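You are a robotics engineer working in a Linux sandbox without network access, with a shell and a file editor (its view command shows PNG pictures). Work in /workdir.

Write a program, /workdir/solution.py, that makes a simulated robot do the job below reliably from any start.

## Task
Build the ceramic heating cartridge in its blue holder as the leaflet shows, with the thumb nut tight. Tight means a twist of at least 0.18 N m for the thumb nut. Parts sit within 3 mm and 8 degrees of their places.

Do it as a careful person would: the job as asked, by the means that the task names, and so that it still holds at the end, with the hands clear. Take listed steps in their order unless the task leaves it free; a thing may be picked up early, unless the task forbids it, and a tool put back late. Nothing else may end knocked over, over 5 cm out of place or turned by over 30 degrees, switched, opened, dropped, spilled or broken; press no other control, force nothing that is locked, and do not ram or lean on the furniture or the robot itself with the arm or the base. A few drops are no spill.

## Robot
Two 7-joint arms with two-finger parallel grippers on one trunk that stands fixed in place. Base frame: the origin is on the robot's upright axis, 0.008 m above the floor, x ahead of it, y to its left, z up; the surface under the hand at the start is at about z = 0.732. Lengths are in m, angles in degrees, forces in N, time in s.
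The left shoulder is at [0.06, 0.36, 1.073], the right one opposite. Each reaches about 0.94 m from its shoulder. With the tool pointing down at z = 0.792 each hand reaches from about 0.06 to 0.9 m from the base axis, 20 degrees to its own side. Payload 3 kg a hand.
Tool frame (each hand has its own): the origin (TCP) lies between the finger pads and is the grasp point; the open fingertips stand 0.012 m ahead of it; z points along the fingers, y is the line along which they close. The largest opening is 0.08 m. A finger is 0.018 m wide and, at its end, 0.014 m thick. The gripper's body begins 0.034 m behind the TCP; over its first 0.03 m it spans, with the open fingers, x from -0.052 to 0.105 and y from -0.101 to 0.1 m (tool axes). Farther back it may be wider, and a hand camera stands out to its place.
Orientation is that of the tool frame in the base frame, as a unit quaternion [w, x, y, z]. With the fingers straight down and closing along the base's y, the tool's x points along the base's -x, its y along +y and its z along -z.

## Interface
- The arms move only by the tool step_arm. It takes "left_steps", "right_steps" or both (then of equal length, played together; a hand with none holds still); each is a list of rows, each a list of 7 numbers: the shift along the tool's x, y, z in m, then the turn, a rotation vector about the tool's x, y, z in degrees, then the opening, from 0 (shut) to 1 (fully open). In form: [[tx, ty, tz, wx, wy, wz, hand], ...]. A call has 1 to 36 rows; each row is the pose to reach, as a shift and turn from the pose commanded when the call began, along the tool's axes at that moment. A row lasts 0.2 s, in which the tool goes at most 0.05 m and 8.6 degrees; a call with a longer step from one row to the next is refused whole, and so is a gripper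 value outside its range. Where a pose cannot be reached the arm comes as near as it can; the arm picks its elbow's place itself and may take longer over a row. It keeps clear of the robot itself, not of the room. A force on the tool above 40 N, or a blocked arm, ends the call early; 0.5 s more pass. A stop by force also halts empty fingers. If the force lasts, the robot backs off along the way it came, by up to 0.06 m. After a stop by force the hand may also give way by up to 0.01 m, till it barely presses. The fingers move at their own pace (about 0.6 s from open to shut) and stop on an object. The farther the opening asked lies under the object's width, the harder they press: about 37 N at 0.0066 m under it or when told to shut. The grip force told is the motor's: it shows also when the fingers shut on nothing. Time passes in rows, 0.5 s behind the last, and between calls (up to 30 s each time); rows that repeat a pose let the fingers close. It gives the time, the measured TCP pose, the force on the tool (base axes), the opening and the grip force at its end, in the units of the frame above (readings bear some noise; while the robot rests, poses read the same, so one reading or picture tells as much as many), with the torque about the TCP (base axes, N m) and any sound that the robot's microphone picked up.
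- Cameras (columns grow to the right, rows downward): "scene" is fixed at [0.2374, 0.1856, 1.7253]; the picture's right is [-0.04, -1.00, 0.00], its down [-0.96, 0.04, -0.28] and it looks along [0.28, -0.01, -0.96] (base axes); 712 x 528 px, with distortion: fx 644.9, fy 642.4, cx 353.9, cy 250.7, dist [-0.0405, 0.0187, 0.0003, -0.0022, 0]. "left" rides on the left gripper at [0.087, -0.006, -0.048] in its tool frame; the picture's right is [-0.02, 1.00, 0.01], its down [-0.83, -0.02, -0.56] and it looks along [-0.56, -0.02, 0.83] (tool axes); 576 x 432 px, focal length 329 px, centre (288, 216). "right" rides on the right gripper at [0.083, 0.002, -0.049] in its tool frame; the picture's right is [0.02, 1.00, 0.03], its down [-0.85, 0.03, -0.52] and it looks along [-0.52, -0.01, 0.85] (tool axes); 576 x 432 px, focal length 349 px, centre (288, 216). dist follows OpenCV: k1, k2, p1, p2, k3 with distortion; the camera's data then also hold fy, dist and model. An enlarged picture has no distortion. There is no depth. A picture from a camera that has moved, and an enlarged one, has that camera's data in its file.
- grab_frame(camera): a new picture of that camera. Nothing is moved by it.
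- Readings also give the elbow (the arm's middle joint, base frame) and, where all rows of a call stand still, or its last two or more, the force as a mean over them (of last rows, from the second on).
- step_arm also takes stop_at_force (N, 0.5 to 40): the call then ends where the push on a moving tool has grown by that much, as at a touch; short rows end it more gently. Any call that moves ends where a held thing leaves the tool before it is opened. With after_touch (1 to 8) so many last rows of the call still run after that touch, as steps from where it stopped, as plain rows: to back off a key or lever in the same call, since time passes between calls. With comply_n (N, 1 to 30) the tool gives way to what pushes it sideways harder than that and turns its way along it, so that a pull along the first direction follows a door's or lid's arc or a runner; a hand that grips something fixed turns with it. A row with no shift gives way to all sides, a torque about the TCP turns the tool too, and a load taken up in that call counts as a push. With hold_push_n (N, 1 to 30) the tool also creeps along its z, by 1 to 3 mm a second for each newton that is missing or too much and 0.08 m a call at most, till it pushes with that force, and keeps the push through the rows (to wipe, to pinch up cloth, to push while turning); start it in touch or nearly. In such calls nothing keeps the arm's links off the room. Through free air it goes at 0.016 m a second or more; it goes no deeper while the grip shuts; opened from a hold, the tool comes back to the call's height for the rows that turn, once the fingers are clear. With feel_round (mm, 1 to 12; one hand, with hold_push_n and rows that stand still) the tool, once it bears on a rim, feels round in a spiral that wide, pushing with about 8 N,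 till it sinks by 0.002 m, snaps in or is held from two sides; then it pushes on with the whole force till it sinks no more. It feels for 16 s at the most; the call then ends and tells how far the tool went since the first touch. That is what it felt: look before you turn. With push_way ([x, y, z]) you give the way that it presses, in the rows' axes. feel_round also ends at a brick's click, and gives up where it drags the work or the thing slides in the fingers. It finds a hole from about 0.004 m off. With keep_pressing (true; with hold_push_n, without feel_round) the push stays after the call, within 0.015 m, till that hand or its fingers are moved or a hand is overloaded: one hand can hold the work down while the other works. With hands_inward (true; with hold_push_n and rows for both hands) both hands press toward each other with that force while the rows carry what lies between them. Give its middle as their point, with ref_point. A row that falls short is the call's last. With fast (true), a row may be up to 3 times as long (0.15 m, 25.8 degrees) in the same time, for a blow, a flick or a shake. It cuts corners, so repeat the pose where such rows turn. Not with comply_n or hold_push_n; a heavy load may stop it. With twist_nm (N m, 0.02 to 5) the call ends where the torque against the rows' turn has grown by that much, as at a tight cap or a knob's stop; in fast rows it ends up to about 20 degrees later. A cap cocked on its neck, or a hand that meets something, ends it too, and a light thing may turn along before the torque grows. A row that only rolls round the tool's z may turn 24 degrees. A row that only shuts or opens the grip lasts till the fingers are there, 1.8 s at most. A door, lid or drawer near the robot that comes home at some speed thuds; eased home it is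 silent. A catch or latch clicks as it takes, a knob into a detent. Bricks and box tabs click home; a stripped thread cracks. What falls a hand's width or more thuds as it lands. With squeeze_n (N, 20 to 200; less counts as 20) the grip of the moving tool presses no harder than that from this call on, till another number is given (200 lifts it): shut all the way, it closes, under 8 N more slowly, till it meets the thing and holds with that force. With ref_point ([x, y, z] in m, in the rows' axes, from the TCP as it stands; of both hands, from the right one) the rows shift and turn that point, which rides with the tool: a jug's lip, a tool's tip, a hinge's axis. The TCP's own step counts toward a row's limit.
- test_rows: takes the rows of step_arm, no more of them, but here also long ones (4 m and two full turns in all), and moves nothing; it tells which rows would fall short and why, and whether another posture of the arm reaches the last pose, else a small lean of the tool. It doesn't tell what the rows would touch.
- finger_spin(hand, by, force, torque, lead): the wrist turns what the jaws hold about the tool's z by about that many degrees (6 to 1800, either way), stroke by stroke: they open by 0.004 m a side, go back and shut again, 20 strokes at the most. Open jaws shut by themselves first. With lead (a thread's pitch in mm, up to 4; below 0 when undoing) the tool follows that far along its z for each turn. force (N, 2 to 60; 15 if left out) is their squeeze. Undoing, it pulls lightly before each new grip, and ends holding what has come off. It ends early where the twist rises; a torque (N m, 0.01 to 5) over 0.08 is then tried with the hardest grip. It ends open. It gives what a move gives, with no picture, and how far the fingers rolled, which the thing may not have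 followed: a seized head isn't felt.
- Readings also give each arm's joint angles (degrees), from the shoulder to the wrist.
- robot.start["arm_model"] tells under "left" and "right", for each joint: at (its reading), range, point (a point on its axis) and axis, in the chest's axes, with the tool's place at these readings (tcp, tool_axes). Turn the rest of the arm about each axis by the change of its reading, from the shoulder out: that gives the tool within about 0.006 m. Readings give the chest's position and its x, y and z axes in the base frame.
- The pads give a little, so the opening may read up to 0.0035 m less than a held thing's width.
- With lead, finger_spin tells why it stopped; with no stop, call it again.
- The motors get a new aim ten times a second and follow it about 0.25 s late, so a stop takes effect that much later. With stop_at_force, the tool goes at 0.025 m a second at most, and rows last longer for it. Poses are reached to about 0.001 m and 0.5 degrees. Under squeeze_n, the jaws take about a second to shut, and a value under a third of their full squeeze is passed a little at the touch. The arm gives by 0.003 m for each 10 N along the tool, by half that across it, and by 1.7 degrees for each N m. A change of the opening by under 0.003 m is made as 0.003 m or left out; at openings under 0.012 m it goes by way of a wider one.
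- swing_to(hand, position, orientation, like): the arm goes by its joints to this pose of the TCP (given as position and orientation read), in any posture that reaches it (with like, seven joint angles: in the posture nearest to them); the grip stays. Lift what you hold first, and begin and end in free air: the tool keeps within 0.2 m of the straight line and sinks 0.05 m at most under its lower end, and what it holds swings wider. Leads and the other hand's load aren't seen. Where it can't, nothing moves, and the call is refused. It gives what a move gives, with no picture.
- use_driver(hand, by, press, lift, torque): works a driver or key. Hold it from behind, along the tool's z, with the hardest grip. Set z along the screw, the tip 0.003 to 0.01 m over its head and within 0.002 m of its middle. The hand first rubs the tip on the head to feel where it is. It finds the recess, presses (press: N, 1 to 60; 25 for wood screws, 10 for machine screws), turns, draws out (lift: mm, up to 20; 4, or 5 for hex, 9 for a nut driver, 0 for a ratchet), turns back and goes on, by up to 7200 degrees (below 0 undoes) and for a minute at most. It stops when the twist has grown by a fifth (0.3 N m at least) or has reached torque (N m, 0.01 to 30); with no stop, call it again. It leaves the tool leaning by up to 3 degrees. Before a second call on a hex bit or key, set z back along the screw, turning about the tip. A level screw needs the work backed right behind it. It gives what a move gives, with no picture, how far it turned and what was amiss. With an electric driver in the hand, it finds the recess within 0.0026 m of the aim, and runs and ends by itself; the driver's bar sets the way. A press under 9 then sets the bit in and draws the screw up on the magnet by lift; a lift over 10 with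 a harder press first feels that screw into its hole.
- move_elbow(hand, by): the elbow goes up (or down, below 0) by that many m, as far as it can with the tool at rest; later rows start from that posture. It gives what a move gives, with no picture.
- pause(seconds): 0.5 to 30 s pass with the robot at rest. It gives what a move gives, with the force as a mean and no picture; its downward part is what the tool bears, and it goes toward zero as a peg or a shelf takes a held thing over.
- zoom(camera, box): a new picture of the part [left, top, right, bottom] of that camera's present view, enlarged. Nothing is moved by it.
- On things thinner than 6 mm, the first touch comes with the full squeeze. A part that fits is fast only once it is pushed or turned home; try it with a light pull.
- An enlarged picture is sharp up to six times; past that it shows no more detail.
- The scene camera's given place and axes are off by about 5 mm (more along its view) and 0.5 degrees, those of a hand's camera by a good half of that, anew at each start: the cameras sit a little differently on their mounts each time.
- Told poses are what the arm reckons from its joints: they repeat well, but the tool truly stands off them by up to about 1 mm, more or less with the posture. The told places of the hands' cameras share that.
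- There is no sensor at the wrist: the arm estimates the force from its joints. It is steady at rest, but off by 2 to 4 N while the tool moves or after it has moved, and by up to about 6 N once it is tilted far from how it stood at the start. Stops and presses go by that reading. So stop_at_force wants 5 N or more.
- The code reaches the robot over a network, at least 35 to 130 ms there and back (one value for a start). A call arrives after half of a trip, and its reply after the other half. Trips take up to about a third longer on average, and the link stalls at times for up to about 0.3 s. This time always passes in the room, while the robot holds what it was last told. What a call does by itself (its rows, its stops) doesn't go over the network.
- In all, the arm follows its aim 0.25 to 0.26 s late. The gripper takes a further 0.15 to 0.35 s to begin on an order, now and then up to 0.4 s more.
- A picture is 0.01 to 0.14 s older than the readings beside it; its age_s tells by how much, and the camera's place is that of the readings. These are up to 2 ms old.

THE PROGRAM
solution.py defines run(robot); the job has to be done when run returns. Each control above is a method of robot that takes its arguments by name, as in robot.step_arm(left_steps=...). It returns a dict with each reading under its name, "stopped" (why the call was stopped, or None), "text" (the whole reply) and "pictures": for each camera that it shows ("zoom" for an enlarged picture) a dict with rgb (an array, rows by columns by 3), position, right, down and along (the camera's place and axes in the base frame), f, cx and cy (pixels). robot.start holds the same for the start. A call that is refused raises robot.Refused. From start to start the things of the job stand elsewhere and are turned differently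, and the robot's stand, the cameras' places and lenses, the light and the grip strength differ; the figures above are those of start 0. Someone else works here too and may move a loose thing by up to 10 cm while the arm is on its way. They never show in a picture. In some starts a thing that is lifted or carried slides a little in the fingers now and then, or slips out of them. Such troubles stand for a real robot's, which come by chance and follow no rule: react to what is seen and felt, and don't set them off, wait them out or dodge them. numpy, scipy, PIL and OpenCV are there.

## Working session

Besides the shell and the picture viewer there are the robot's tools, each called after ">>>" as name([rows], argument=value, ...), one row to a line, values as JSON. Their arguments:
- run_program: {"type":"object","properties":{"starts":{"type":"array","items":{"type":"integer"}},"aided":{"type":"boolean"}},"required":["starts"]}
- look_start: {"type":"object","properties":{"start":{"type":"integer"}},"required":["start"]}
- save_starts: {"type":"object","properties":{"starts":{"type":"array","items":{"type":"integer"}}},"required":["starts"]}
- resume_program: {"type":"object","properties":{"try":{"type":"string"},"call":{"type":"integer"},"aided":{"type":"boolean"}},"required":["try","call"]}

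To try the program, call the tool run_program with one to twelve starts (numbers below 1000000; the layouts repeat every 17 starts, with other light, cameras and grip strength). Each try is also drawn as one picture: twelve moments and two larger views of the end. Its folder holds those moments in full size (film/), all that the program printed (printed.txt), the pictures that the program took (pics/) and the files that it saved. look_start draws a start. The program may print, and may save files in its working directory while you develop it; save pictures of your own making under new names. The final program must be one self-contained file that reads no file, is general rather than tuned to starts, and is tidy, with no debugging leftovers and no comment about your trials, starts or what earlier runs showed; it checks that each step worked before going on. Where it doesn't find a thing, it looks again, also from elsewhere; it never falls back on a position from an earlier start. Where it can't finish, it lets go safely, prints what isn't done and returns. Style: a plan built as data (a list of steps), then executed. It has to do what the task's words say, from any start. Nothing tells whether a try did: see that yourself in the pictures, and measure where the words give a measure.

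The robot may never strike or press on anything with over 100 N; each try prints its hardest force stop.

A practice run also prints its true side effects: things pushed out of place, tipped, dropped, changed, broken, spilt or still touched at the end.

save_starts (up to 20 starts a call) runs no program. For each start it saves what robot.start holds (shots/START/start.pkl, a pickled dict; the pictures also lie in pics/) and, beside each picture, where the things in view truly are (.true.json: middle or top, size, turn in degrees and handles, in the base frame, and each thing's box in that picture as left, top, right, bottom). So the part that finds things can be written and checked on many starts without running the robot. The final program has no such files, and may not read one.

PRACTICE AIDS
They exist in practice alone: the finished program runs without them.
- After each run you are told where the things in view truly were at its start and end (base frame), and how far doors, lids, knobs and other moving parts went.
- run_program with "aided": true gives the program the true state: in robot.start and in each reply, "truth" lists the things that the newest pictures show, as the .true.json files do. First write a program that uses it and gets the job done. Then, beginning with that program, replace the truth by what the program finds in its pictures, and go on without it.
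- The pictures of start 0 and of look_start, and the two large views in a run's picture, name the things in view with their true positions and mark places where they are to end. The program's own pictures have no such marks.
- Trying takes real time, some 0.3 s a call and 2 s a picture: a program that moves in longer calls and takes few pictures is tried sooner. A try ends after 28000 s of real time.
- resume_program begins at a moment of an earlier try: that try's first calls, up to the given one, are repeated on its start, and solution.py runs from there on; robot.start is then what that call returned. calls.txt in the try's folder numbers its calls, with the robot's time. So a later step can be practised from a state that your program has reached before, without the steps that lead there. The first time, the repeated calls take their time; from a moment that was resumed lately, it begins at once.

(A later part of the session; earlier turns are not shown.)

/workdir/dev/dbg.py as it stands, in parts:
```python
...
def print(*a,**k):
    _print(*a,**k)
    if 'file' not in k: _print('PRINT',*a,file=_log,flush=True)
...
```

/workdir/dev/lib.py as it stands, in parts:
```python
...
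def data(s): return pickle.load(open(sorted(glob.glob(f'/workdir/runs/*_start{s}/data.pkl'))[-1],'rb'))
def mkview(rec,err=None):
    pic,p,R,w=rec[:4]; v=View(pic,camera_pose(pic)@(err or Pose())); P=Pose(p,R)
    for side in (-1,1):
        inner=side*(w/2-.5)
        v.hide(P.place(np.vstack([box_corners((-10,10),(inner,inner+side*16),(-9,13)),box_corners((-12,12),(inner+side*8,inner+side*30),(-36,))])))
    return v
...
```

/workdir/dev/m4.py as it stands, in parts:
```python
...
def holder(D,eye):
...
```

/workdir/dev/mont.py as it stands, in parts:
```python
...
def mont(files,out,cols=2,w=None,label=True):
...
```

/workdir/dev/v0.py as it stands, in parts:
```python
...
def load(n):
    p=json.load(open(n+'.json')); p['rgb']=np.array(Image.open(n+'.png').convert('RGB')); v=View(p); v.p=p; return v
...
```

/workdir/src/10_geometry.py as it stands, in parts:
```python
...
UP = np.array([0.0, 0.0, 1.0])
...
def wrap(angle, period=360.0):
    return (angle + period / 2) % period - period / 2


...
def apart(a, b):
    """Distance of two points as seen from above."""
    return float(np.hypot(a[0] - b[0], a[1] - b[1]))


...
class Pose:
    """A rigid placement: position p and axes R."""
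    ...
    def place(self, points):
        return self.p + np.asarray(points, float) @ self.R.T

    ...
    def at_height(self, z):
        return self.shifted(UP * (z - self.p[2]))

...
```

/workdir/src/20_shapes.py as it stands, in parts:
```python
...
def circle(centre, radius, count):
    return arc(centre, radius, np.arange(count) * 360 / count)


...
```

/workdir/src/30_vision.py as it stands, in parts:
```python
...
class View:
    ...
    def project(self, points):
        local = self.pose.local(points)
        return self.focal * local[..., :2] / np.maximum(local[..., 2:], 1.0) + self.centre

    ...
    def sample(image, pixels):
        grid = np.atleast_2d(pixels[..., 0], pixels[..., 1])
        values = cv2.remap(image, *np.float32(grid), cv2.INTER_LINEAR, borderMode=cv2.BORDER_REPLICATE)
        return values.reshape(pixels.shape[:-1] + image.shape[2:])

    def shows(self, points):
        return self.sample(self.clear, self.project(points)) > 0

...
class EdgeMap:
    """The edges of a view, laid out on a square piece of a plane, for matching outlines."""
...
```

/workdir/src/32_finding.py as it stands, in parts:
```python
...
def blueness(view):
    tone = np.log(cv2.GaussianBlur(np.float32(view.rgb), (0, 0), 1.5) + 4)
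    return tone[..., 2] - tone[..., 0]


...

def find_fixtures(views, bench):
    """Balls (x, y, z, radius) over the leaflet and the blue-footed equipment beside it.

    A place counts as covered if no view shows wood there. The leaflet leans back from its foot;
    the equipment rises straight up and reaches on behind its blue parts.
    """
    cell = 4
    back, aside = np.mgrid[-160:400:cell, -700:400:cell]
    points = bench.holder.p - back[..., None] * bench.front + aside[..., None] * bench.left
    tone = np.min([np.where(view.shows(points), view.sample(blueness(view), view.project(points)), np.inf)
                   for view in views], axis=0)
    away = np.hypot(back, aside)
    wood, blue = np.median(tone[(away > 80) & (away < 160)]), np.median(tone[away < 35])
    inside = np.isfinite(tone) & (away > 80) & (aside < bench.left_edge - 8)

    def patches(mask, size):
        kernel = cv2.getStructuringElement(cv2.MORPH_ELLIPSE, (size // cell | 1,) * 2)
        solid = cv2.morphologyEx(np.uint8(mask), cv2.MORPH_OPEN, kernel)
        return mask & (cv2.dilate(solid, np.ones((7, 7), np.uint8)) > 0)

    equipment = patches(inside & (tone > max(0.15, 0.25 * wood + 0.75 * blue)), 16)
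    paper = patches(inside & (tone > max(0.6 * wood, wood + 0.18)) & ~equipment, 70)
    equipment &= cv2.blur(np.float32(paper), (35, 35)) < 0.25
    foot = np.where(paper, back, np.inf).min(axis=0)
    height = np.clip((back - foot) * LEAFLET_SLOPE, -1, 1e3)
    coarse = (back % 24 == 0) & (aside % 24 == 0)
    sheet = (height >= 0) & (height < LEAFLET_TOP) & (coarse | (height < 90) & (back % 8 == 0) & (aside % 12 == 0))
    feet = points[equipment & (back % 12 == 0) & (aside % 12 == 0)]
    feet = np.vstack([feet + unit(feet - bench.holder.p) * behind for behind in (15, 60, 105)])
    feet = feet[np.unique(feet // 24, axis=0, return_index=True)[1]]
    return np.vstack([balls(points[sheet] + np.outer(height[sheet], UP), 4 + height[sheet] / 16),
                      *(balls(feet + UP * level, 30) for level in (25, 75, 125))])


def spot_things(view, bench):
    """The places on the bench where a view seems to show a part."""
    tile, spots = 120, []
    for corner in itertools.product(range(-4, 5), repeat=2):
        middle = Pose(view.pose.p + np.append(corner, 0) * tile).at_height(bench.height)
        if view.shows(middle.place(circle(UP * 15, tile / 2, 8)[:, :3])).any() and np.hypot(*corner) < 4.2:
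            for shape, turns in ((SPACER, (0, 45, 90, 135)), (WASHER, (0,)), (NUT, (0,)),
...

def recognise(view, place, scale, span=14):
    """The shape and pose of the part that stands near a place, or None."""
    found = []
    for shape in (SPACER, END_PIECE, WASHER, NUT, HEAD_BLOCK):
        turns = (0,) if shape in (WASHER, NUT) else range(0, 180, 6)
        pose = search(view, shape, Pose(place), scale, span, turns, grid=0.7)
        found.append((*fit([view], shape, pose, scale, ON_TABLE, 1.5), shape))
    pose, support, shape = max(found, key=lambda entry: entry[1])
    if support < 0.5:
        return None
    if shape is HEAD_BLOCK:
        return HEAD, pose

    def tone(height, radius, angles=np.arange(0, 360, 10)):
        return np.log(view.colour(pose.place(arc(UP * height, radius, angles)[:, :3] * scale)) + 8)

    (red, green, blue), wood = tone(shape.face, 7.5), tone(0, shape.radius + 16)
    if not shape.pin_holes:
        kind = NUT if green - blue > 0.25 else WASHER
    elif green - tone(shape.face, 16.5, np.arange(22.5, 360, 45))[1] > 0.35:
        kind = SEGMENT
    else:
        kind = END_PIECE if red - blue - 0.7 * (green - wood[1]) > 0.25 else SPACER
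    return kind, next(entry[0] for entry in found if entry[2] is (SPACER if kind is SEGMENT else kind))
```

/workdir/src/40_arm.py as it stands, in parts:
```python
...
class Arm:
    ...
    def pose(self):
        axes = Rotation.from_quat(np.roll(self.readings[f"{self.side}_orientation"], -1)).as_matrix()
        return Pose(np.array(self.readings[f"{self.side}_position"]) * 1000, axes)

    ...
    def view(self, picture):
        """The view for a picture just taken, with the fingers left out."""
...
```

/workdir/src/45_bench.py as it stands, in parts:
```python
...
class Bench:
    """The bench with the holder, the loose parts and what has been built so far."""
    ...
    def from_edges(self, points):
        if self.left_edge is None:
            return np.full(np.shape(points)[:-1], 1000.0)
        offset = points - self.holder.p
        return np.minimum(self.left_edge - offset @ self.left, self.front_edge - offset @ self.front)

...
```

```bash
cd /workdir && cat dev/dbg.py dev/t2.py dev/t3.py dev/lib.py dev/mont.py; cat /tmp/a.py
```

```text
# ======== development harness (not part of the solution)
import pickle as _pk, time as _time
from PIL import Image as _Im
np.set_printoptions(precision=2,suppress=True,linewidth=200)
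Pose.__repr__=lambda s:f"<{s.p.round(2)} yaw {s.yaw:.1f} z {s.R[:,2].round(3)}>"
_n=[0]; _log=open('log.txt','w')
def dbg(*a): print(*a,file=_log,flush=True)
_print=print
def print(*a,**k):
    _print(*a,**k)
    if 'file' not in k: _print('PRINT',*a,file=_log,flush=True)
def overlay(view,shape,pose,scale,text=''):
    im=np.clip(view.rgb*(1.3 if view.rgb.mean()<90 else 1),0,255).astype(np.uint8); P,_=view.outline(shape,pose,scale)
    for u,s in zip(view.project(P),view.shows(P)):
        if np.abs(u).max()<5000: cv2.circle(im,tuple(np.round(u).astype(int).tolist()),1,(0,255,0) if s else (255,0,0),-1)
    cv2.putText(im,text,(4,im.shape[0]-8),0,0.6,(0,255,255),2)
    return im
_fit=fit; DBG={'fit':True}
def fit(views,shape,pose,scale,freedom,reach=1.0):
    r=_fit(views,shape,pose,scale,freedom,reach)
    if DBG['fit'] and views[0].pixel_size(pose.p)<0.6:
        _n[0]+=1
        dbg(f'  fit#{_n[0]}',shape.name,r[0],'sup %.2f'%r[1],'moved',r[0].p-pose.p)
        for k,v in enumerate(views):
            _Im.fromarray(overlay(v,shape,r[0],scale,f'{_n[0]} {shape.name} {r[1]:.2f}')).save(f'fit{_n[0]:03d}_{k}.jpg',quality=88)
    return r
_call=Arm.call; _cn=[0]
def _c(self,control,**a):
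    r=_call(self,control,**a); s=self.side
    ex=[l for l in r['text'].split('\n') if not l.startswith(('left_','right_','time_s','chest','left joints','right joints'))]
    o={k:v for k,v in a.items() if not k.endswith('_steps')}
    dbg(f"#{getattr(self.robot,'_n','')} t={r.get('time_s')} {s} {control} n={len(a.get(s+'_steps',[]))} {o or ''} p={self.pose.p} yaw {self.pose.yaw:.1f} lean {self.pose.lean:.1f} w={self.width:.1f} F={self.force} q={self.joints.round(0).astype(int)}",r['stopped'] or '',ex or '')
    return r
Arm.call=_c

def calibrate(arm,shape,pose):
    obs=[];s=1.0
    for yaw,lean,dist,off in [(0,0,190,(0,0)),(50,0,150,(40,-20)),(-30,30,230,(-60,-30)),(-90,0,150,(-40,0)),(-140,10,200,(60,0))]:
        R=tool_axes(yaw,lean); top=pose.place(UP*shape.face)
        arm.move(Pose(top-R@arm.mount.place([*off,dist]),R))
        v=arm.look(top,34)
        p=search(v,shape,pose,s,12,range(0,180,6)); p,sup=fit([v],shape,p,s,FREE,1.5)
        told=v.pose@arm.mount_error.inverse()
        obs.append((told,v.pose.inverse()@p@Pose(UP*shape.face*s)))
    def res(y):
        m=Pose(y[:3],rotation(y[3:6])); P=[t@m@Pose(o.p*y[6],o.R) for t,o in obs]
        X=np.array([p.p for p in P]); Y=np.array([wrap(p.yaw-P[0].yaw,180) for p in P])
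        return np.r_[(X-X.mean(0)).ravel()/.3,(Y-Y.mean())/.2,np.degrees([p.R[:2,2] for p in P]).ravel()/.4,y[:3]/3,y[3:6]/.3]
    r=least_squares(res,[0,0,0,0,0,0,1.]); y=r.x
    arm.mount_error=Pose(y[:3],rotation(y[3:6]))
    X=np.array([(t@arm.mount_error).place(o.p*y[6]) for t,o in obs]); print('calib',y.round(4).tolist(),X.mean(0),X.std(0))
    return y[6],X[:,2].mean()-shape.height*y[6]
def truth(robot,name,k=0):
    t=[t for t in robot.start['truth'] if t['name']==name][k]
    return Pose([t['centre'][0]*1e3,t['centre'][1]*1e3,t['foot_top_z'][0]*1e3],rotation(UP*t['yaw']))
def run(robot):
    S=dict(robot.start); L=Arm(robot,'left',S); Rr=Arm(robot,'right',S)
    Rr.move(Pose([350,-350,1100],tool_axes(0)))
    L.move(Pose([450,100,1050],tool_axes(0)))
    s,Z=calibrate(L,SPACER,truth(robot,'white spacer'))
    def over(p,R,z=Z+270):
        L.move(L.pose.at_height(max(z,L.pose.p[2]))); a=L.pose; b=Pose([p[0],p[1],z],R); ya,yb=wrap(a.yaw+60)-60,wrap(b.yaw+60)-60
        n=int(max(np.hypot(ya-yb,a.lean-b.lean)/7,np.linalg.norm(a.p-b.p)/35))+1
        L.play([Pose(a.p+(b.p-a.p)*t,tool_axes(ya+(yb-ya)*t,a.lean+(b.lean-a.lean)*t)) for t in np.arange(1,n+1)/n])
    def see(shape,pose,yaw,lean,dist,turns=(0,)):
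        R=tool_axes(yaw,lean); top=pose.at_height(Z).place(UP*shape.face*s); g=Pose(top-R@L.mount.place([0,0,dist]),R)
        over(g.p,R); L.move(g); v=L.look(top,shape.radius+10)
        return fit([v],shape,search(v,shape,pose.at_height(Z),s,8,turns),s,ON_TABLE)[0]
    hold=see(HOLDER,Pose([538,213,Z],rotation(UP*92)),0,20,200)
    head=truth(robot,'terminal head').at_height(Z)
    TIP=Head('tip',150,ROD_TOP,ROD_TOP,20)
    R=tool_axes(wrap(head.yaw-90,180))
    over(head.p,R); L.move(Pose(head.place(UP*(ROD_TOP*s+30)),R))
    v=[L.look(head.place(UP*25),45),L.look(head.place(np.outer([155*s,200*s],UP)),16)]
    head,_=fit(v[:1],HEAD_BLOCK,search(v[0],HEAD_BLOCK,head,s,6),s,ON_TABLE)
    fit(v[1:],TIP,head,s,LEVEL)
    head,_=fit(v,HEAD,head,s,ON_TABLE)
    L.set_opening(30); g=Pose(head.place(UP*(ROD_TOP*s-13)),R); L.move(g.shifted(UP*10)); L.move(g); L.set_opening(0)
    inh=L.pose.inverse()@head
    L.move(g.shifted(UP*45),pace=10)
    seat=hold.shifted(UP*POCKET_FLOOR*s)
    if abs(wrap((seat@inh.inverse()).yaw))>90: seat=seat.turned(UP*180)
    L.move(seat.shifted(UP*37)@inh.inverse(),pace=20)
    for h in (22,16):
        L.move(seat.shifted(UP*h)@inh.inverse(),pace=5)
        now=L.pose@inh; v=[L.look(now.place(UP*15),55),L.look(now.place(np.outer([130*s,190*s],UP)),16)]
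        now,_=fit(v,HEAD,now,s,FREE); inh=L.pose.inverse()@now
    L.move(seat.shifted(UP*14)@inh.inverse(),pace=3)
    L.move(seat.shifted(-UP*3)@inh.inverse(),pace=2,stop_at_force=6)
    print('head',L.pose@inh,seat)
    L.set_opening(50); L.move(L.pose.shifted(UP*45))
    head=seat
    stack=BLOCK_TOP
    for shape,k,lean in [(SPACER,0,45),(SPACER,1,45),(SEGMENT,1,0),(SEGMENT,3,0),(SEGMENT,0,0),(SEGMENT,2,0),(END_PIECE,0,0),(WASHER,0,0),(NUT,0,0)]:
        T=truth(robot,shape.name,k)
        yaw={(SPACER,0):84,(SPACER,1):75,(SEGMENT,0):-150,(SEGMENT,2):-140,(NUT,0):-100}.get((shape,k),-30)
        if shape is WASHER: lean=-20
        if (shape,k)==(SEGMENT,2): yaw,lean=-200,-20
        part=see(shape,T,yaw,lean,150,range(0,180,6) if shape.pin_holes else (0,))
        R=tool_axes(yaw,lean); g=Pose(part.place(UP*max(shape.height*s-4,15.5 if lean else 13.5)),R).shifted(-heading(yaw)*3*(lean>30))
        L.set_opening(55); L.move(g.shifted(UP*25)); L.move(g,pace=8); L.set_opening(0)
        v=L.look(part.place(UP*15),26); part,_=fit([v],shape,part,s,ON_TABLE);fit([v],shape,part,s,FREE); inh=L.pose.inverse()@part
        on=head.shifted(UP*ROD_TOP*s)
        if abs(wrap((on@inh.inverse()).yaw+30))>90: on=on.turned(UP*180)
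        g=on.shifted(UP*25)@inh.inverse()
        if lean>30: g=g.shifted(heading(g.yaw)*-45)
        over(g.p,g.R); L.move(g)
        now=L.pose@inh; v=L.look(now.place(UP*15),26); now,_=fit([v],shape,now,s,FREE if shape.pin_holes else ON_TABLE); print('slid',(L.pose@inh).inverse()@now); inh=L.pose.inverse()@now
        v=[L.look(head.place(np.outer([155*s,200*s],UP)),16)]
        TIP=Head('tip',max(150,stack+1),ROD_TOP,ROD_TOP,20)
        head,_=fit(v,TIP,search(v[0],TIP,head,s,3,grid=.25),s,(20,20,.5,.05,.05,.5))
        on=head.shifted(UP*ROD_TOP*s)
        if abs(wrap((on@inh.inverse()).yaw-L.pose.yaw))>90: on=on.turned(UP*180)
        for h in(12,6,2): L.move(on.shifted(UP*h)@inh.inverse(),pace=10); dbg('err',on.inverse()@L.pose@inh)
        deep=min(98 if lean>30 else 46,(ROD_TOP-stack)*s+2)
        for h in(-6,-deep):
            st=L.move(on.shifted(UP*h)@inh.inverse(),pace=2 if h==-6 else 4,stop_at_force=6); dbg('err',on.inverse()@L.pose@inh)
            if st: break
        if shape is SPACER or shape is NUT:
            R2=tool_axes(80,50); Rr.move(Pose(head.p+UP*190-R2@Rr.mount.place([0,0,330]),R2)) if 0 else 0
            v=View(*(lambda p:(p,camera_pose(p)))(zoom(robot,'scene',robot.start['pictures']['scene'],camera_pose(robot.start['pictures']['scene']),head.p+UP*170,110)))
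            _Im.fromarray(v.rgb).save(f'side{int(stack)}.jpg'); _Im.fromarray(L.look().rgb).save(f'in{int(stack)}.jpg')
        if shape is NUT:
            for i in range(6):
                r=L.call('finger_spin',hand='left',by=1440,lead=1.0,torque=0.25)
                _Im.fromarray(L.look(head.p+UP*195,25).rgb).save(f'nut{i}.jpg')
                print([(t['name'],t['centre'],t['yaw'],t['tilt']) for t in robot.grab_frame(camera='left')['truth'] if t['name'][0]=='t'])
                if r['stopped']: break
        L.set_opening(55); L.call('pause',seconds=1); L.move(L.pose.at_height(Z+250),pace=10)
        stack+=shape.height
        print([(t['name'],t['centre'],t['yaw'],t['tilt']) for t in robot.grab_frame(camera='left')['truth'] if apart(np.array(t['centre'])*1e3,head.p)<20][-1:])

def run(robot):
    S=dict(robot.start); L=Arm(robot,'left',S); Rr=Arm(robot,'right',S)
    D={'wide':[],'zoom':[], 'start':{k:v for k,v in robot.start.items() if k!='pictures'}}
    T={}
    def note(r):
        for t in r['truth']: T[(t['name'],round(t['centre'][0],2),round(t['centre'][1],2))]=t
    note(robot.start)
    Rr.move(Rr.pose.at_height(1100)); Rr.move(Pose([380,-440,1100],tool_axes(0)))
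    L.move(L.pose.at_height(1060)); y0=L.pose.p[1]
    ys=np.linspace(y0-60,-100,7)
    for k,(y,lean) in enumerate([(y,0) for y in ys]+[(y,28) for y in ys[::-2]]):
        L.move(Pose([560-40*(k%2)-lean*2,y,1060],tool_axes(0,lean)))
        r=robot.grab_frame(camera='left'); note(r)
        D['wide'].append((r['pictures']['left'],L.pose.p,L.pose.R,L.width))
        if k in (0,3,6,8,10):
            for t in r['truth']:
                if t['name'].split()[0] in('white','wound','brown','thick','thumb','terminal') and abs(t['centre'][1]*1e3-y)<200:
                    p=np.array([t['centre'][0]*1e3,t['centre'][1]*1e3,t['foot_top_z'][0]*1e3+15])
                    D['zoom'].append((zoom(robot,'left',L.lens,L.pose@L.mount,p,45),L.pose.p,L.pose.R,L.width,t))
    D['truth']=list(T.values()); D['end']=dict(S); D['end'].pop('pictures',0)
    _pk.dump(D,open('data.pkl','wb'))
    K=Linkage(robot.start['arm_model']['left'],Pose(np.array(S['chest position'])*1e3),'left')
    L.move(Pose([560,150,1050],tool_axes(-90,20)))
    for d in (20,-20):
        q=L.joints[None]+[d,0,-d,0,0,0,0]; q,ok=K.follow(q,L.pose.p[None],L.pose.R[None]); dbg('want',q)
        L.call('swing_to',hand='left',position=S['left_position'],orientation=S['left_orientation'],like=q[0].tolist())
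    try: L.call('move_elbow',hand='left',by=0.2)
    except Exception as e: dbg('refused',e)
import glob,pickle,sys,time
exec(''.join(open(f).read() for f in sorted(glob.glob('/workdir/src/*.py'))))
from PIL import Image
sys.path.insert(0,'/workdir/dev')
from mont import mont
np.set_printoptions(precision=2,suppress=True,linewidth=200)
Pose.__repr__=lambda s:f"<{s.p.round(2)} yaw {s.yaw:.1f} z {s.R[:,2].round(3)}>"
def data(s): return pickle.load(open(sorted(glob.glob(f'/workdir/runs/*_start{s}/data.pkl'))[-1],'rb'))
def mkview(rec,err=None):
    pic,p,R,w=rec[:4]; v=View(pic,camera_pose(pic)@(err or Pose())); P=Pose(p,R)
    for side in (-1,1):
        inner=side*(w/2-.5)
        v.hide(P.place(np.vstack([box_corners((-10,10),(inner,inner+side*16),(-9,13)),box_corners((-12,12),(inner+side*8,inner+side*30),(-36,))])))
    return v
def overlay(view,shape,pose,scale,text='',im=None):
    if im is None: im=np.clip(view.rgb*(1.3 if view.rgb.mean()<90 else 1),0,255).astype(np.uint8)
    P,_=view.outline(shape,pose,scale)
    for u,s in zip(view.project(P),view.shows(P)):
        if np.abs(u).max()<5000: cv2.circle(im,tuple(np.round(u).astype(int).tolist()),1,(0,255,0) if s else (255,0,0),-1)
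    cv2.putText(im,text,(4,im.shape[0]-8),0,0.6,(0,255,255),2)
    return im
#!/usr/bin/env python3
import sys
from PIL import Image, ImageDraw
def mont(files,out,cols=2,w=None,label=True):
    ims=[Image.open(f).convert('RGB') if isinstance(f,str) else f for f in files]
    if w: ims=[i.resize((w,int(i.height*w/i.width)),Image.LANCZOS) for i in ims]
    W=max(i.width for i in ims);H=max(i.height for i in ims)
    M=Image.new('RGB',(W*cols,H*((len(ims)+cols-1)//cols)))
    for k,i in enumerate(ims):
        if label and isinstance(files[k],str): ImageDraw.Draw(i).text((3,3),files[k][-34:],fill=(255,255,0))
        M.paste(i,(W*(k%cols),H*(k//cols)))
    M.save(out)
if __name__=='__main__':
    mont(sys.argv[4:],sys.argv[1],int(sys.argv[2]),int(sys.argv[3]) or None)
exec(open('/workdir/dev/lib.py').read())
cv2.setNumThreads(1)
from multiprocessing import Pool
OUT=pickle.load(open('/tmp/out.pkl','rb'))
def job(s):
    D=data(s); V=[mkview(r) for r in D['wide']]
    B=Bench(); B.holder=Pose(*OUT[s][:2]); B.scale=OUT[s][2]; B.height=Z=B.holder.p[2]
    t0=time.time(); hs=[find_holder(v) for v in V[::2]]; t1=time.time()
    hs=[None if h is None else int(apart(h[0].p,B.holder.p)) for h in hs]
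    e=find_bench_edge(V,B.holder.p,B.left),find_bench_edge(V,B.holder.p,B.front); B.left_edge,B.front_edge=348,298
    B.fixtures=F=find_fixtures(V,B); t2=time.time()
    T=[t for t in D['truth'] if t['name'].split()[0] in('white','wound','brown','thick','thumb','terminal')]; miss=[];fp=0;n=0
    for v in V[::2]:
        P=spot_things(v,B)
        for t in T:
            c=np.array(t['centre'])*1e3; c[2]=Z+15
            if v.shows(circle(c,28,12)[:,:3]).all():
                n+=1
                if not any(apart(p,c)<22 for p in P): miss.append((t['name'],int(apart(c,v.pose.p))))
        fp+=sum(all(apart(p,np.array(t['centre'])*1e3)>22 for t in T) for p in P)
    print(s,hs,e,len(F),n,'miss',miss,'fp',fp,np.diff([t0,t1,t2,time.time()]),flush=True)
    x,y=np.meshgrid(np.arange(1150,400,-3.),np.arange(800,-700,-3.),indexing='ij'); P=np.dstack([x,y,0*x+Z])
    acc=np.zeros(x.shape+(3,),np.uint8)
    for v in V[7:]+V[:1]+V[6:7]+V[3:4]: m=v.shows(P); acc[m]=v.sample(v.rgb,v.project(P))[m]
    px=lambda p:(int((800-p[1])/3),int((1150-p[0])/3))
    for f in F: cv2.circle(acc,px(f),1,(int(f[2]-Z),255-int(f[2]-Z),255*int(f[3]>26)),-1)
    for t in D['truth']:
        if 'leaflet' in t['name'] or t['name'] in('copper short element','small boiler'):
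            c=Pose(np.array(t['centre'])*1e3,rotation(UP*t['yaw'])).place(np.array([[1,1,0],[1,-1,0],[-1,-1,0],[-1,1,0]])*np.array(t['size'])*500)
            cv2.polylines(acc,[np.array([px(p) for p in c])],True,(255,255,0))
    return Image.fromarray(acc)
with Pool(2) as P: ims=P.map(job,range(10,27))
mont(ims[:16],'/tmp/m.png',4)
```

View /workdir/start0/pics/000_scene.png

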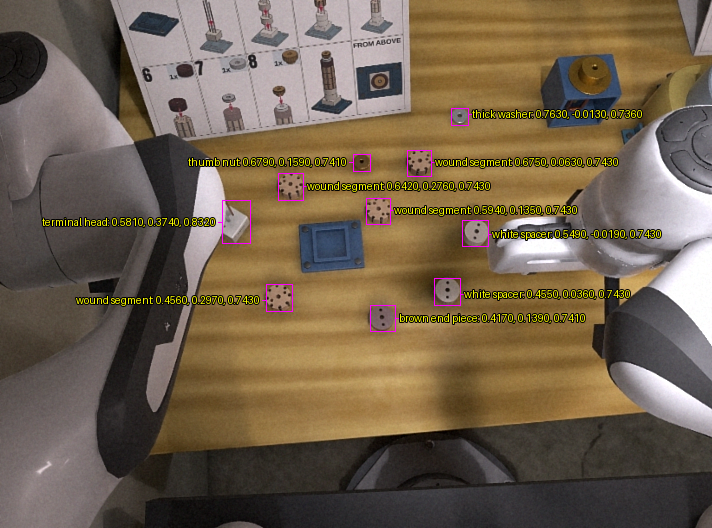

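```bash
cd /workdir && cat > /tmp/b.py <<'E'
exec(open('/workdir/dev/lib.py').read())
ims=[]
for s in (10,16,21):
    D=data(s)
    for k in (0,3,6,8):
        ims.append(Image.fromarray(np.uint8(D['wide'][k][0]['rgb'])))
mont(ims,'/tmp/m.png',4,480)
D=data(16)
for t in D['truth']: print(t)
E
python3 /tmp/b.py
```

```text
{'name': 'terminal head', 'centre': [0.775, 0.106, 0.834], 'size': [0.043, 0.043, 0.196], 'yaw': 85.0, 'tilt': 0, 'foot_top_z': [0.736, 0.932]}
{'name': 'white spacer', 'centre': [0.636, 0.204, 0.746], 'size': [0.037, 0.037, 0.022], 'yaw': -118.0, 'tilt': 0, 'foot_top_z': [0.736, 0.757]}
{'name': 'white spacer', 'centre': [0.402, 0.005, 0.746], 'size': [0.037, 0.037, 0.022], 'yaw': 81.0, 'tilt': 0, 'foot_top_z': [0.736, 0.757]}
{'name': 'wound segment', 'centre': [0.6, -0.057, 0.746], 'size': [0.037, 0.037, 0.022], 'yaw': 14.0, 'tilt': 0, 'foot_top_z': [0.736, 0.757]}
{'name': 'wound segment', 'centre': [0.523, 0.101, 0.746], 'size': [0.037, 0.037, 0.022], 'yaw': 127.0, 'tilt': 0, 'foot_top_z': [0.736, 0.757]}
{'name': 'wound segment', 'centre': [0.799, -0.183, 0.746], 'size': [0.037, 0.037, 0.022], 'yaw': -45.0, 'tilt': 0, 'foot_top_z': [0.736, 0.757]}
{'name': 'wound segment', 'centre': [0.457, 0.15, 0.746], 'size': [0.037, 0.037, 0.022], 'yaw': -34.0, 'tilt': 0, 'foot_top_z': [0.736, 0.757]}
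{'name': 'brown end piece', 'centre': [0.723, 0.026, 0.745], 'size': [0.037, 0.037, 0.018], 'yaw': 140.0, 'tilt': 0, 'foot_top_z': [0.736, 0.753]}
{'name': 'thick washer', 'centre': [0.507, -0.144, 0.74], 'size': [0.027, 0.026, 0.008], 'yaw': 65.0, 'tilt': 0, 'foot_top_z': [0.736, 0.744]}
{'name': 'thumb nut', 'centre': [0.582, 0.336, 0.745], 'size': [0.026, 0.024, 0.018], 'yaw': 164.0, 'tilt': 0, 'foot_top_z': [0.736, 0.753]}
{'name': 'copper short element', 'centre': [0.771, -0.385, 0.803], 'size': [0.07, 0.07, 0.121], 'yaw': -98.0, 'tilt': 0, 'foot_top_z': [0.743, 0.863]}
{'name': 'round cover', 'centre': [0.653, -0.57, 0.905], 'size': [0.145, 0.145, 0.096], 'yaw': -98.0, 'tilt': 0, 'foot_top_z': [0.857, 0.953]}
{'name': 'small boiler', 'centre': [0.664, -0.571, 0.813], 'size': [0.19, 0.211, 0.155], 'yaw': -98.0, 'tilt': 0, 'foot_top_z': [0.736, 0.891]}
{'name': 'cartridge leaflet', 'centre': [0.939, 0.034, 0.859], 'size': [0.391, 0.179, 0.247], 'yaw': -98.0, 'tilt': 0, 'foot_top_z': [0.736, 0.982]}
```

View /tmp/m.png

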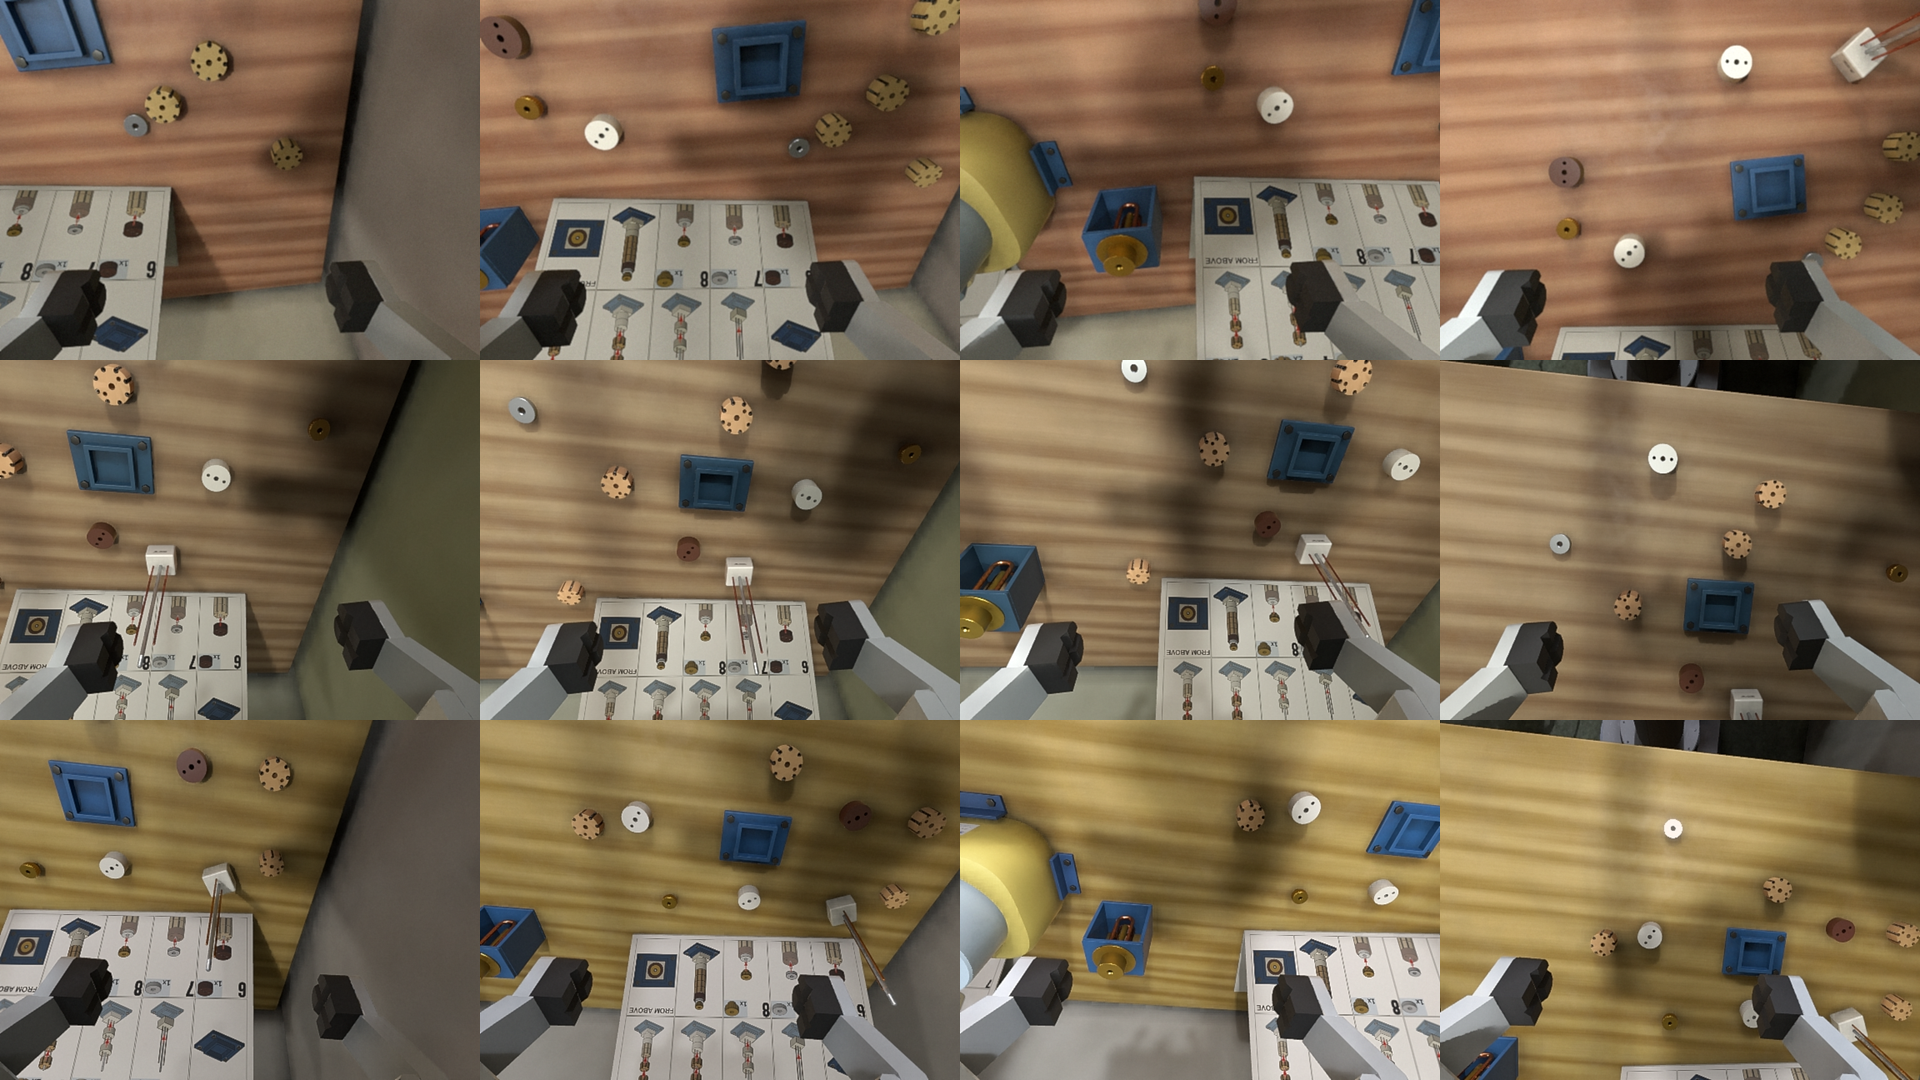

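```bash
cd /workdir && cat > /tmp/b.py <<'E'
exec(open('/workdir/dev/lib.py').read())
OUT=pickle.load(open('/tmp/out.pkl','rb'))
A=[]
for s in range(10,27):
    D=data(s); B=Bench(); B.holder=Pose(*OUT[s][:2])
    rel=lambda t:np.array([-(np.array(t['centre'])*1e3-B.holder.p)@B.front,(np.array(t['centre'])*1e3-B.holder.p)@B.left])
    P=np.array([rel(t) for t in D['truth'] if t['name'].split()[0] in('white','wound','brown','thick','thumb','terminal')]); A.append(P)
    o=f"{s} {B.holder.p.round()} yaw {B.holder.yaw:.0f} n={len(P)}"
    for t in D['truth']:
        if t['name'] in('copper short element','small boiler','cartridge leaflet','terminal head'):
            o+=f" | {t['name'][:6]} {rel(t).round()} {wrap(t['yaw']-B.holder.yaw,180):.0f}"+(f" d={np.linalg.norm(P-rel(t),axis=1).min():.0f}" if t['name'][0:2] in('co','sm') else '')
    print(o)
A=np.vstack(A); print(A.min(0),A.max(0))
E
python3 /tmp/b.py
```

```text
10 [509. 223. 751.] yaw 95 n=10 | termin [-169.  138.] -52 | cartri [ 293. -129.] -7 | copper [ 221. -426.] -0 d=241 | small  [ 141. -627.] -0 d=361
11 [565. 381. 743.] yaw 101 n=10 | termin [-111.  182.] 13 | copper [ 222. -427.] 0 d=189 | cartri [ 297. -110.] -4 | small  [ 143. -627.] 0 d=273
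12 [511. 216. 738.] yaw 95 n=10 | termin [-139.   12.] -13 | copper [ 222. -425.] -0 d=173 | cartri [293.  70.] 2 | small  [ 144. -625.] -0 d=322
13 [551. 238. 750.] yaw 89 n=10 | termin [114. 176.] 67 | copper [ 222. -431.] -0 d=224 | small  [ 142. -631.] -0 d=326 | cartri [318. -70.] 5
14 [575. 199. 744.] yaw 93 n=10 | termin [  0. 101.] -87 | copper [ 214. -427.] 0 d=264 | small  [ 135. -627.] 0 d=384 | cartri [313.  -8.] 11
15 [565. 355. 744.] yaw 105 n=10 | termin [ 98. 236.] 47 | copper [ 220. -431.] 0 d=250 | cartri [290. -38.] -1 | small  [ 140. -631.] 0 d=411
16 [615.  75. 734.] yaw 82 n=10 | termin [155.  53.] 3 | copper [ 219. -434.] -0 d=204 | small  [ 138. -633.] -0 d=411 | cartri [327.   4.] -0
17 [538. 212. 733.] yaw 92 n=10 | termin [ 49. 160.] 53 | copper [ 223. -427.] -0 d=194 | cartri [316.  71.] 4 | small  [ 145. -627.] -0 d=401
18 [580. 316. 740.] yaw 101 n=10 | termin [-94.   1.] -69 | copper [ 221. -429.] -0 d=188 | cartri [278.  29.] -0 | small  [ 142. -629.] -0 d=319
19 [617. 165. 735.] yaw 81 n=10 | termin [-167.    2.] 42 | copper [ 221. -429.] 0 d=180 | small  [ 141. -629.] 0 d=282 | cartri [313.  81.] 3
20 [612. 169. 750.] yaw 86 n=10 | termin [ 13. 212.] 81 | copper [ 220. -429.] -0 d=286 | small  [ 141. -630.] -0 d=453 | cartri [284. -69.] -6
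21 [595. 221. 734.] yaw 90 n=10 | termin [114. 183.] -65 | copper [ 219. -426.] 0 d=288 | cartri [310.  31.] 5 | small  [ 141. -626.] 0 d=411
22 [580. 176. 754.] yaw 84 n=10 | termin [ 74. 125.] 69 | copper [ 225. -432.] -0 d=255 | cartri [ 304. -117.] 6 | small  [ 147. -633.] -0 d=425
23 [552. 331. 743.] yaw 104 n=10 | termin [ -4. 124.] -34 | copper [ 225. -429.] -0 d=165 | cartri [330.   9.] -6 | small  [ 146. -630.] -0 d=341
24 [639.  53. 747.] yaw 79 n=10 | termin [ 18. 276.] -13 | copper [ 223. -425.] -0 d=193 | small  [ 144. -626.] -0 d=371 | cartri [304.  13.] 4
25 [646.  89. 727.] yaw 84 n=10 | termin [-100.  175.] 86 | copper [ 217. -427.] -1 d=237
26 [592. 259. 749.] yaw 98 n=10 | termin [-12. 223.] 29 | copper [ 218. -428.] -0 d=149 | cartri [275. -56.] -3 | small  [ 139. -628.] -0 d=277
[-215.45 -374.47] [218.4  283.69]
```

```bash
cd /workdir && python3 - <<'E'
import re
s=open('src/32_finding.py').read()
a=s.index('def find_fixtures'); b=s.index('def recognise')
new='''def find_fixtures(views, bench):
    """Balls (x, y, z, radius) over the leaflet and the blue-footed equipment beside it.

    The views are laid out on the bench's top, where both show at their true foot. The leaflet
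    leans back from there; the equipment rises straight up and reaches on behind its blue parts.
    """
    cell = 4
    back, aside = np.mgrid[-160:440:cell, -700:400:cell]
    points = bench.holder.p - back[..., None] * bench.front + aside[..., None] * bench.left
    tones = np.ma.array([view.sample(blueness(view), view.project(points)) for view in views],
                        mask=[~view.shows(points) for view in views])
    tone, away = np.ma.median(tones, axis=0).filled(-9), np.hypot(back, aside)
    wood, blue = np.median(tone[(away > 80) & (away < 160)]), np.median(tone[away < 35])
    inside = (away > 80) & (bench.from_edges(points) > 8)

    def morph(mask, operation, size):
        kernel = cv2.getStructuringElement(cv2.MORPH_ELLIPSE, (size // cell | 1,) * 2)
        return cv2.morphologyEx(np.uint8(mask), operation, kernel, borderValue=0) > 0

    equipment = morph(inside & (tone > 0.35 * wood + 0.65 * blue), cv2.MORPH_OPEN, 16)
    pale = inside & (back < 330) & (tone > max(0.6 * wood, wood + 0.18)) & ~equipment
    body = morph(morph(morph(pale, cv2.MORPH_OPEN, 12), cv2.MORPH_CLOSE, 20), cv2.MORPH_OPEN, 72)
    paper = np.zeros(back.shape, np.uint8)
    for contour in cv2.findContours(np.uint8(body), cv2.RETR_EXTERNAL, cv2.CHAIN_APPROX_SIMPLE)[0]:
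        pass
    return tone, wood, blue, equipment, pale, body


def spot_things(view, bench):
    """The places on the bench where a view shows sharp edges that run all ways, the clearest first."""
    plane = Pose(view.pose.p).at_height(bench.height + 14)
    edges = EdgeMap(view, plane, 480, 1.5)
    energy, mean = (cv2.GaussianBlur(field, (0, 0), 12 / edges.grid)
                    for field in (np.linalg.norm(edges.edges, axis=2), edges.edges))
    busy = energy - np.linalg.norm(mean, axis=2)
    cells = np.argwhere((busy == cv2.dilate(busy, np.ones((31, 31)))) & (busy > 0.01))
    places = plane.place(np.insert(cells[:, ::-1] - edges.half, 2, 0, axis=1) * edges.grid) - UP * 14
    return [(busy[tuple(cell)], place) for cell, place in zip(cells, places)], np.median(busy[busy>1e-4])


'''
open('/tmp/32.py','w').write(s[:a]+new+s[b:])
E
cat > /tmp/b.py <<'E'
exec(open('/workdir/dev/lib.py').read()); exec(open('/tmp/32.py').read())
cv2.setNumThreads(1)
from multiprocessing import Pool
OUT=pickle.load(open('/tmp/out.pkl','rb'))
def job(s):
    D=data(s); V=[mkview(r) for r in D['wide']]
    B=Bench(); B.holder=Pose(*OUT[s][:2]); B.scale=OUT[s][2]; B.height=Z=B.holder.p[2]
    B.left_edge,B.front_edge=348,298
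    tone,wood,blue,eq,pale,body=find_fixtures(V,B)
    im=np.dstack([pale*120+body*120,np.clip((tone-wood)/(blue-wood)*200+30,0,255),eq*255]).astype(np.uint8)[::-1,::-1]
    T=[t for t in D['truth'] if t['name'].split()[0] in('white','wound','brown','thick','thumb','terminal')]; sc={};fp=[];t0=time.time();mm=[];err=[]
    for v in V:
        P,m=spot_things(v,B); mm.append(m)
        P=[p for p in P if B.from_edges(p[1])>10 and -(p[1]-B.holder.p)@B.front<160 and 80<apart(p[1],B.holder.p)<400]
        for t in T:
            c=np.array(t['centre'])*1e3; c[2]=Z+15
            if v.shows(circle(c,28,12)[:,:3]).all() and apart(c,v.pose.p)<450:
                sc.setdefault(t['name'][:5],[]).append(max([p[0] for p in P if apart(p[1],c)<28],default=0))
                err+=[apart(p[1],c) for p in P if apart(p[1],c)<28]
        fp+=[p[0] for p in P if all(apart(p[1],np.array(t['centre'])*1e3)>28 for t in T)]
    print(s,'%.2f %.2f'%(wood,blue),{k:(np.sort(v)[:2]*1000).round().astype(int).tolist() for k,v in sc.items()},'fp',(np.sort(fp)[::-1][[0,5,10,20]]*1000).round() if len(fp)>20 else len(fp),'med %.0f'%(max(mm)*1e3),np.percentile(err,[50,95]).round(),'%.2f'%((time.time()-t0)/11),flush=True)
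    return Image.fromarray(im)
with Pool(2) as P: ims=P.map(job,range(10,27))
mont(ims[:16],'/tmp/m.png',4,400)
E
python3 /tmp/b.py
```

```text
13 -0.78 0.71 {'termi': [311, 312], 'white': [247, 274], 'wound': [0, 0], 'thick': [305, 309], 'brown': [285, 291], 'thumb': [286, 290]} fp [292. 265. 238. 191.] med 38 [ 9. 27.] 0.09
10 -0.57 0.63 {'wound': [0, 0], 'thick': [332, 334], 'white': [265, 267], 'thumb': [315, 341], 'brown': [235, 265], 'termi': [257, 304]} fp [298. 235. 221. 163.] med 37 [ 8. 19.] 0.09
11 -0.77 0.96 {'white': [0, 0], 'wound': [0, 0], 'brown': [292, 296], 'thumb': [365, 372], 'thick': [305, 308], 'termi': [279, 299]} fp [320. 241. 230. 197.] med 37 [ 9. 19.] 0.08
14 -0.83 0.59 {'termi': [0, 0], 'wound': [257, 268], 'brown': [0, 324], 'thick': [320, 331], 'thumb': [305, 311], 'white': [287, 289]} fp [428. 257. 213. 154.] med 31 [10. 18.] 0.09
12 -0.67 0.63 {'thick': [322, 328], 'wound': [279, 281], 'thumb': [319, 323], 'termi': [184, 324], 'white': [0, 0], 'brown': [277, 291]} fp [315. 244. 211. 167.] med 39 [ 8. 22.] 0.08
15 -0.47 0.60 {'termi': [279, 287], 'white': [0, 0], 'wound': [253, 253], 'brown': [297, 321], 'thick': [279, 290], 'thumb': [340, 362]} fp [283. 229. 189. 161.] med 36 [11. 25.] 0.08
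16 -0.47 0.57 {'termi': [280, 287], 'white': [274, 278], 'brown': [272, 293], 'thumb': [318, 332], 'wound': [0, 0], 'thick': [275, 295]} fp [282. 240. 214. 200.] med 30 [10. 25.] 0.08
19 -0.42 0.90 {'wound': [0, 0], 'brown': [0, 0], 'thick': [0, 0], 'thumb': [345, 355], 'white': [270, 278], 'termi': [0, 299]} fp [360. 241. 232. 203.] med 33 [11. 23.] 0.08
17 -0.49 0.76 {'termi': [239, 241], 'wound': [0, 0], 'thick': [0, 0], 'thumb': [350, 354], 'white': [269, 278], 'brown': [224, 265]} fp [226. 172. 140. 102.] med 28 [ 8. 17.] 0.08
20 -0.68 0.46 {'termi': [309, 321], 'white': [270, 278], 'wound': [259, 274], 'brown': [287, 308], 'thick': [0, 0], 'thumb': [341, 351]} fp [309. 251. 218. 189.] med 45 [12. 24.] 0.08
18 -0.62 0.96 {'white': [0, 0], 'wound': [278, 278], 'brown': [302, 307], 'thick': [354, 363], 'termi': [0, 310], 'thumb': [371]} fp [305. 169. 158. 120.] med 41 [11. 23.] 0.08
21 -0.68 0.92 {'termi': [0, 0], 'white': [301, 301], 'wound': [235, 246], 'brown': [307, 312], 'thumb': [340, 346], 'thick': [289, 305]} fp [417. 301. 282. 246.] med 28 [ 9. 18.] 0.08
22 -0.70 0.92 {'termi': [266, 303], 'white': [282, 288], 'wound': [261, 273], 'brown': [0, 92], 'thick': [337, 341], 'thumb': [296, 306]} fp [310. 264. 249. 227.] med 43 [14. 26.] 0.08
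25 -0.56 0.81 {'termi': [304, 312], 'wound': [0, 0], 'thick': [369, 371], 'brown': [0, 291], 'thumb': [299, 315], 'white': [290, 291]} fp [334. 263. 246. 233.] med 49 [14. 26.] 0.08
23 -0.47 0.77 {'white': [0, 0], 'wound': [269, 290], 'thumb': [349, 364], 'termi': [279, 298], 'brown': [0, 0], 'thick': [293, 299]} fp [302. 247. 233. 170.] med 39 [ 9. 19.] 0.08
26 -0.48 0.60 {'termi': [273, 274], 'white': [264, 265], 'wound': [0, 0], 'thick': [317, 322], 'thumb': [310, 318], 'brown': [261, 266]} fp [287. 236. 215. 183.] med 27 [12. 26.] 0.08
24 -0.47 0.84 {'termi': [0, 209], 'white': [303, 314], 'wound': [260, 271], 'brown': [279, 290], 'thumb': [315, 320], 'thick': [297, 302]} fp [293. 240. 220. 159.] med 24 [ 9. 25.] 0.08
```

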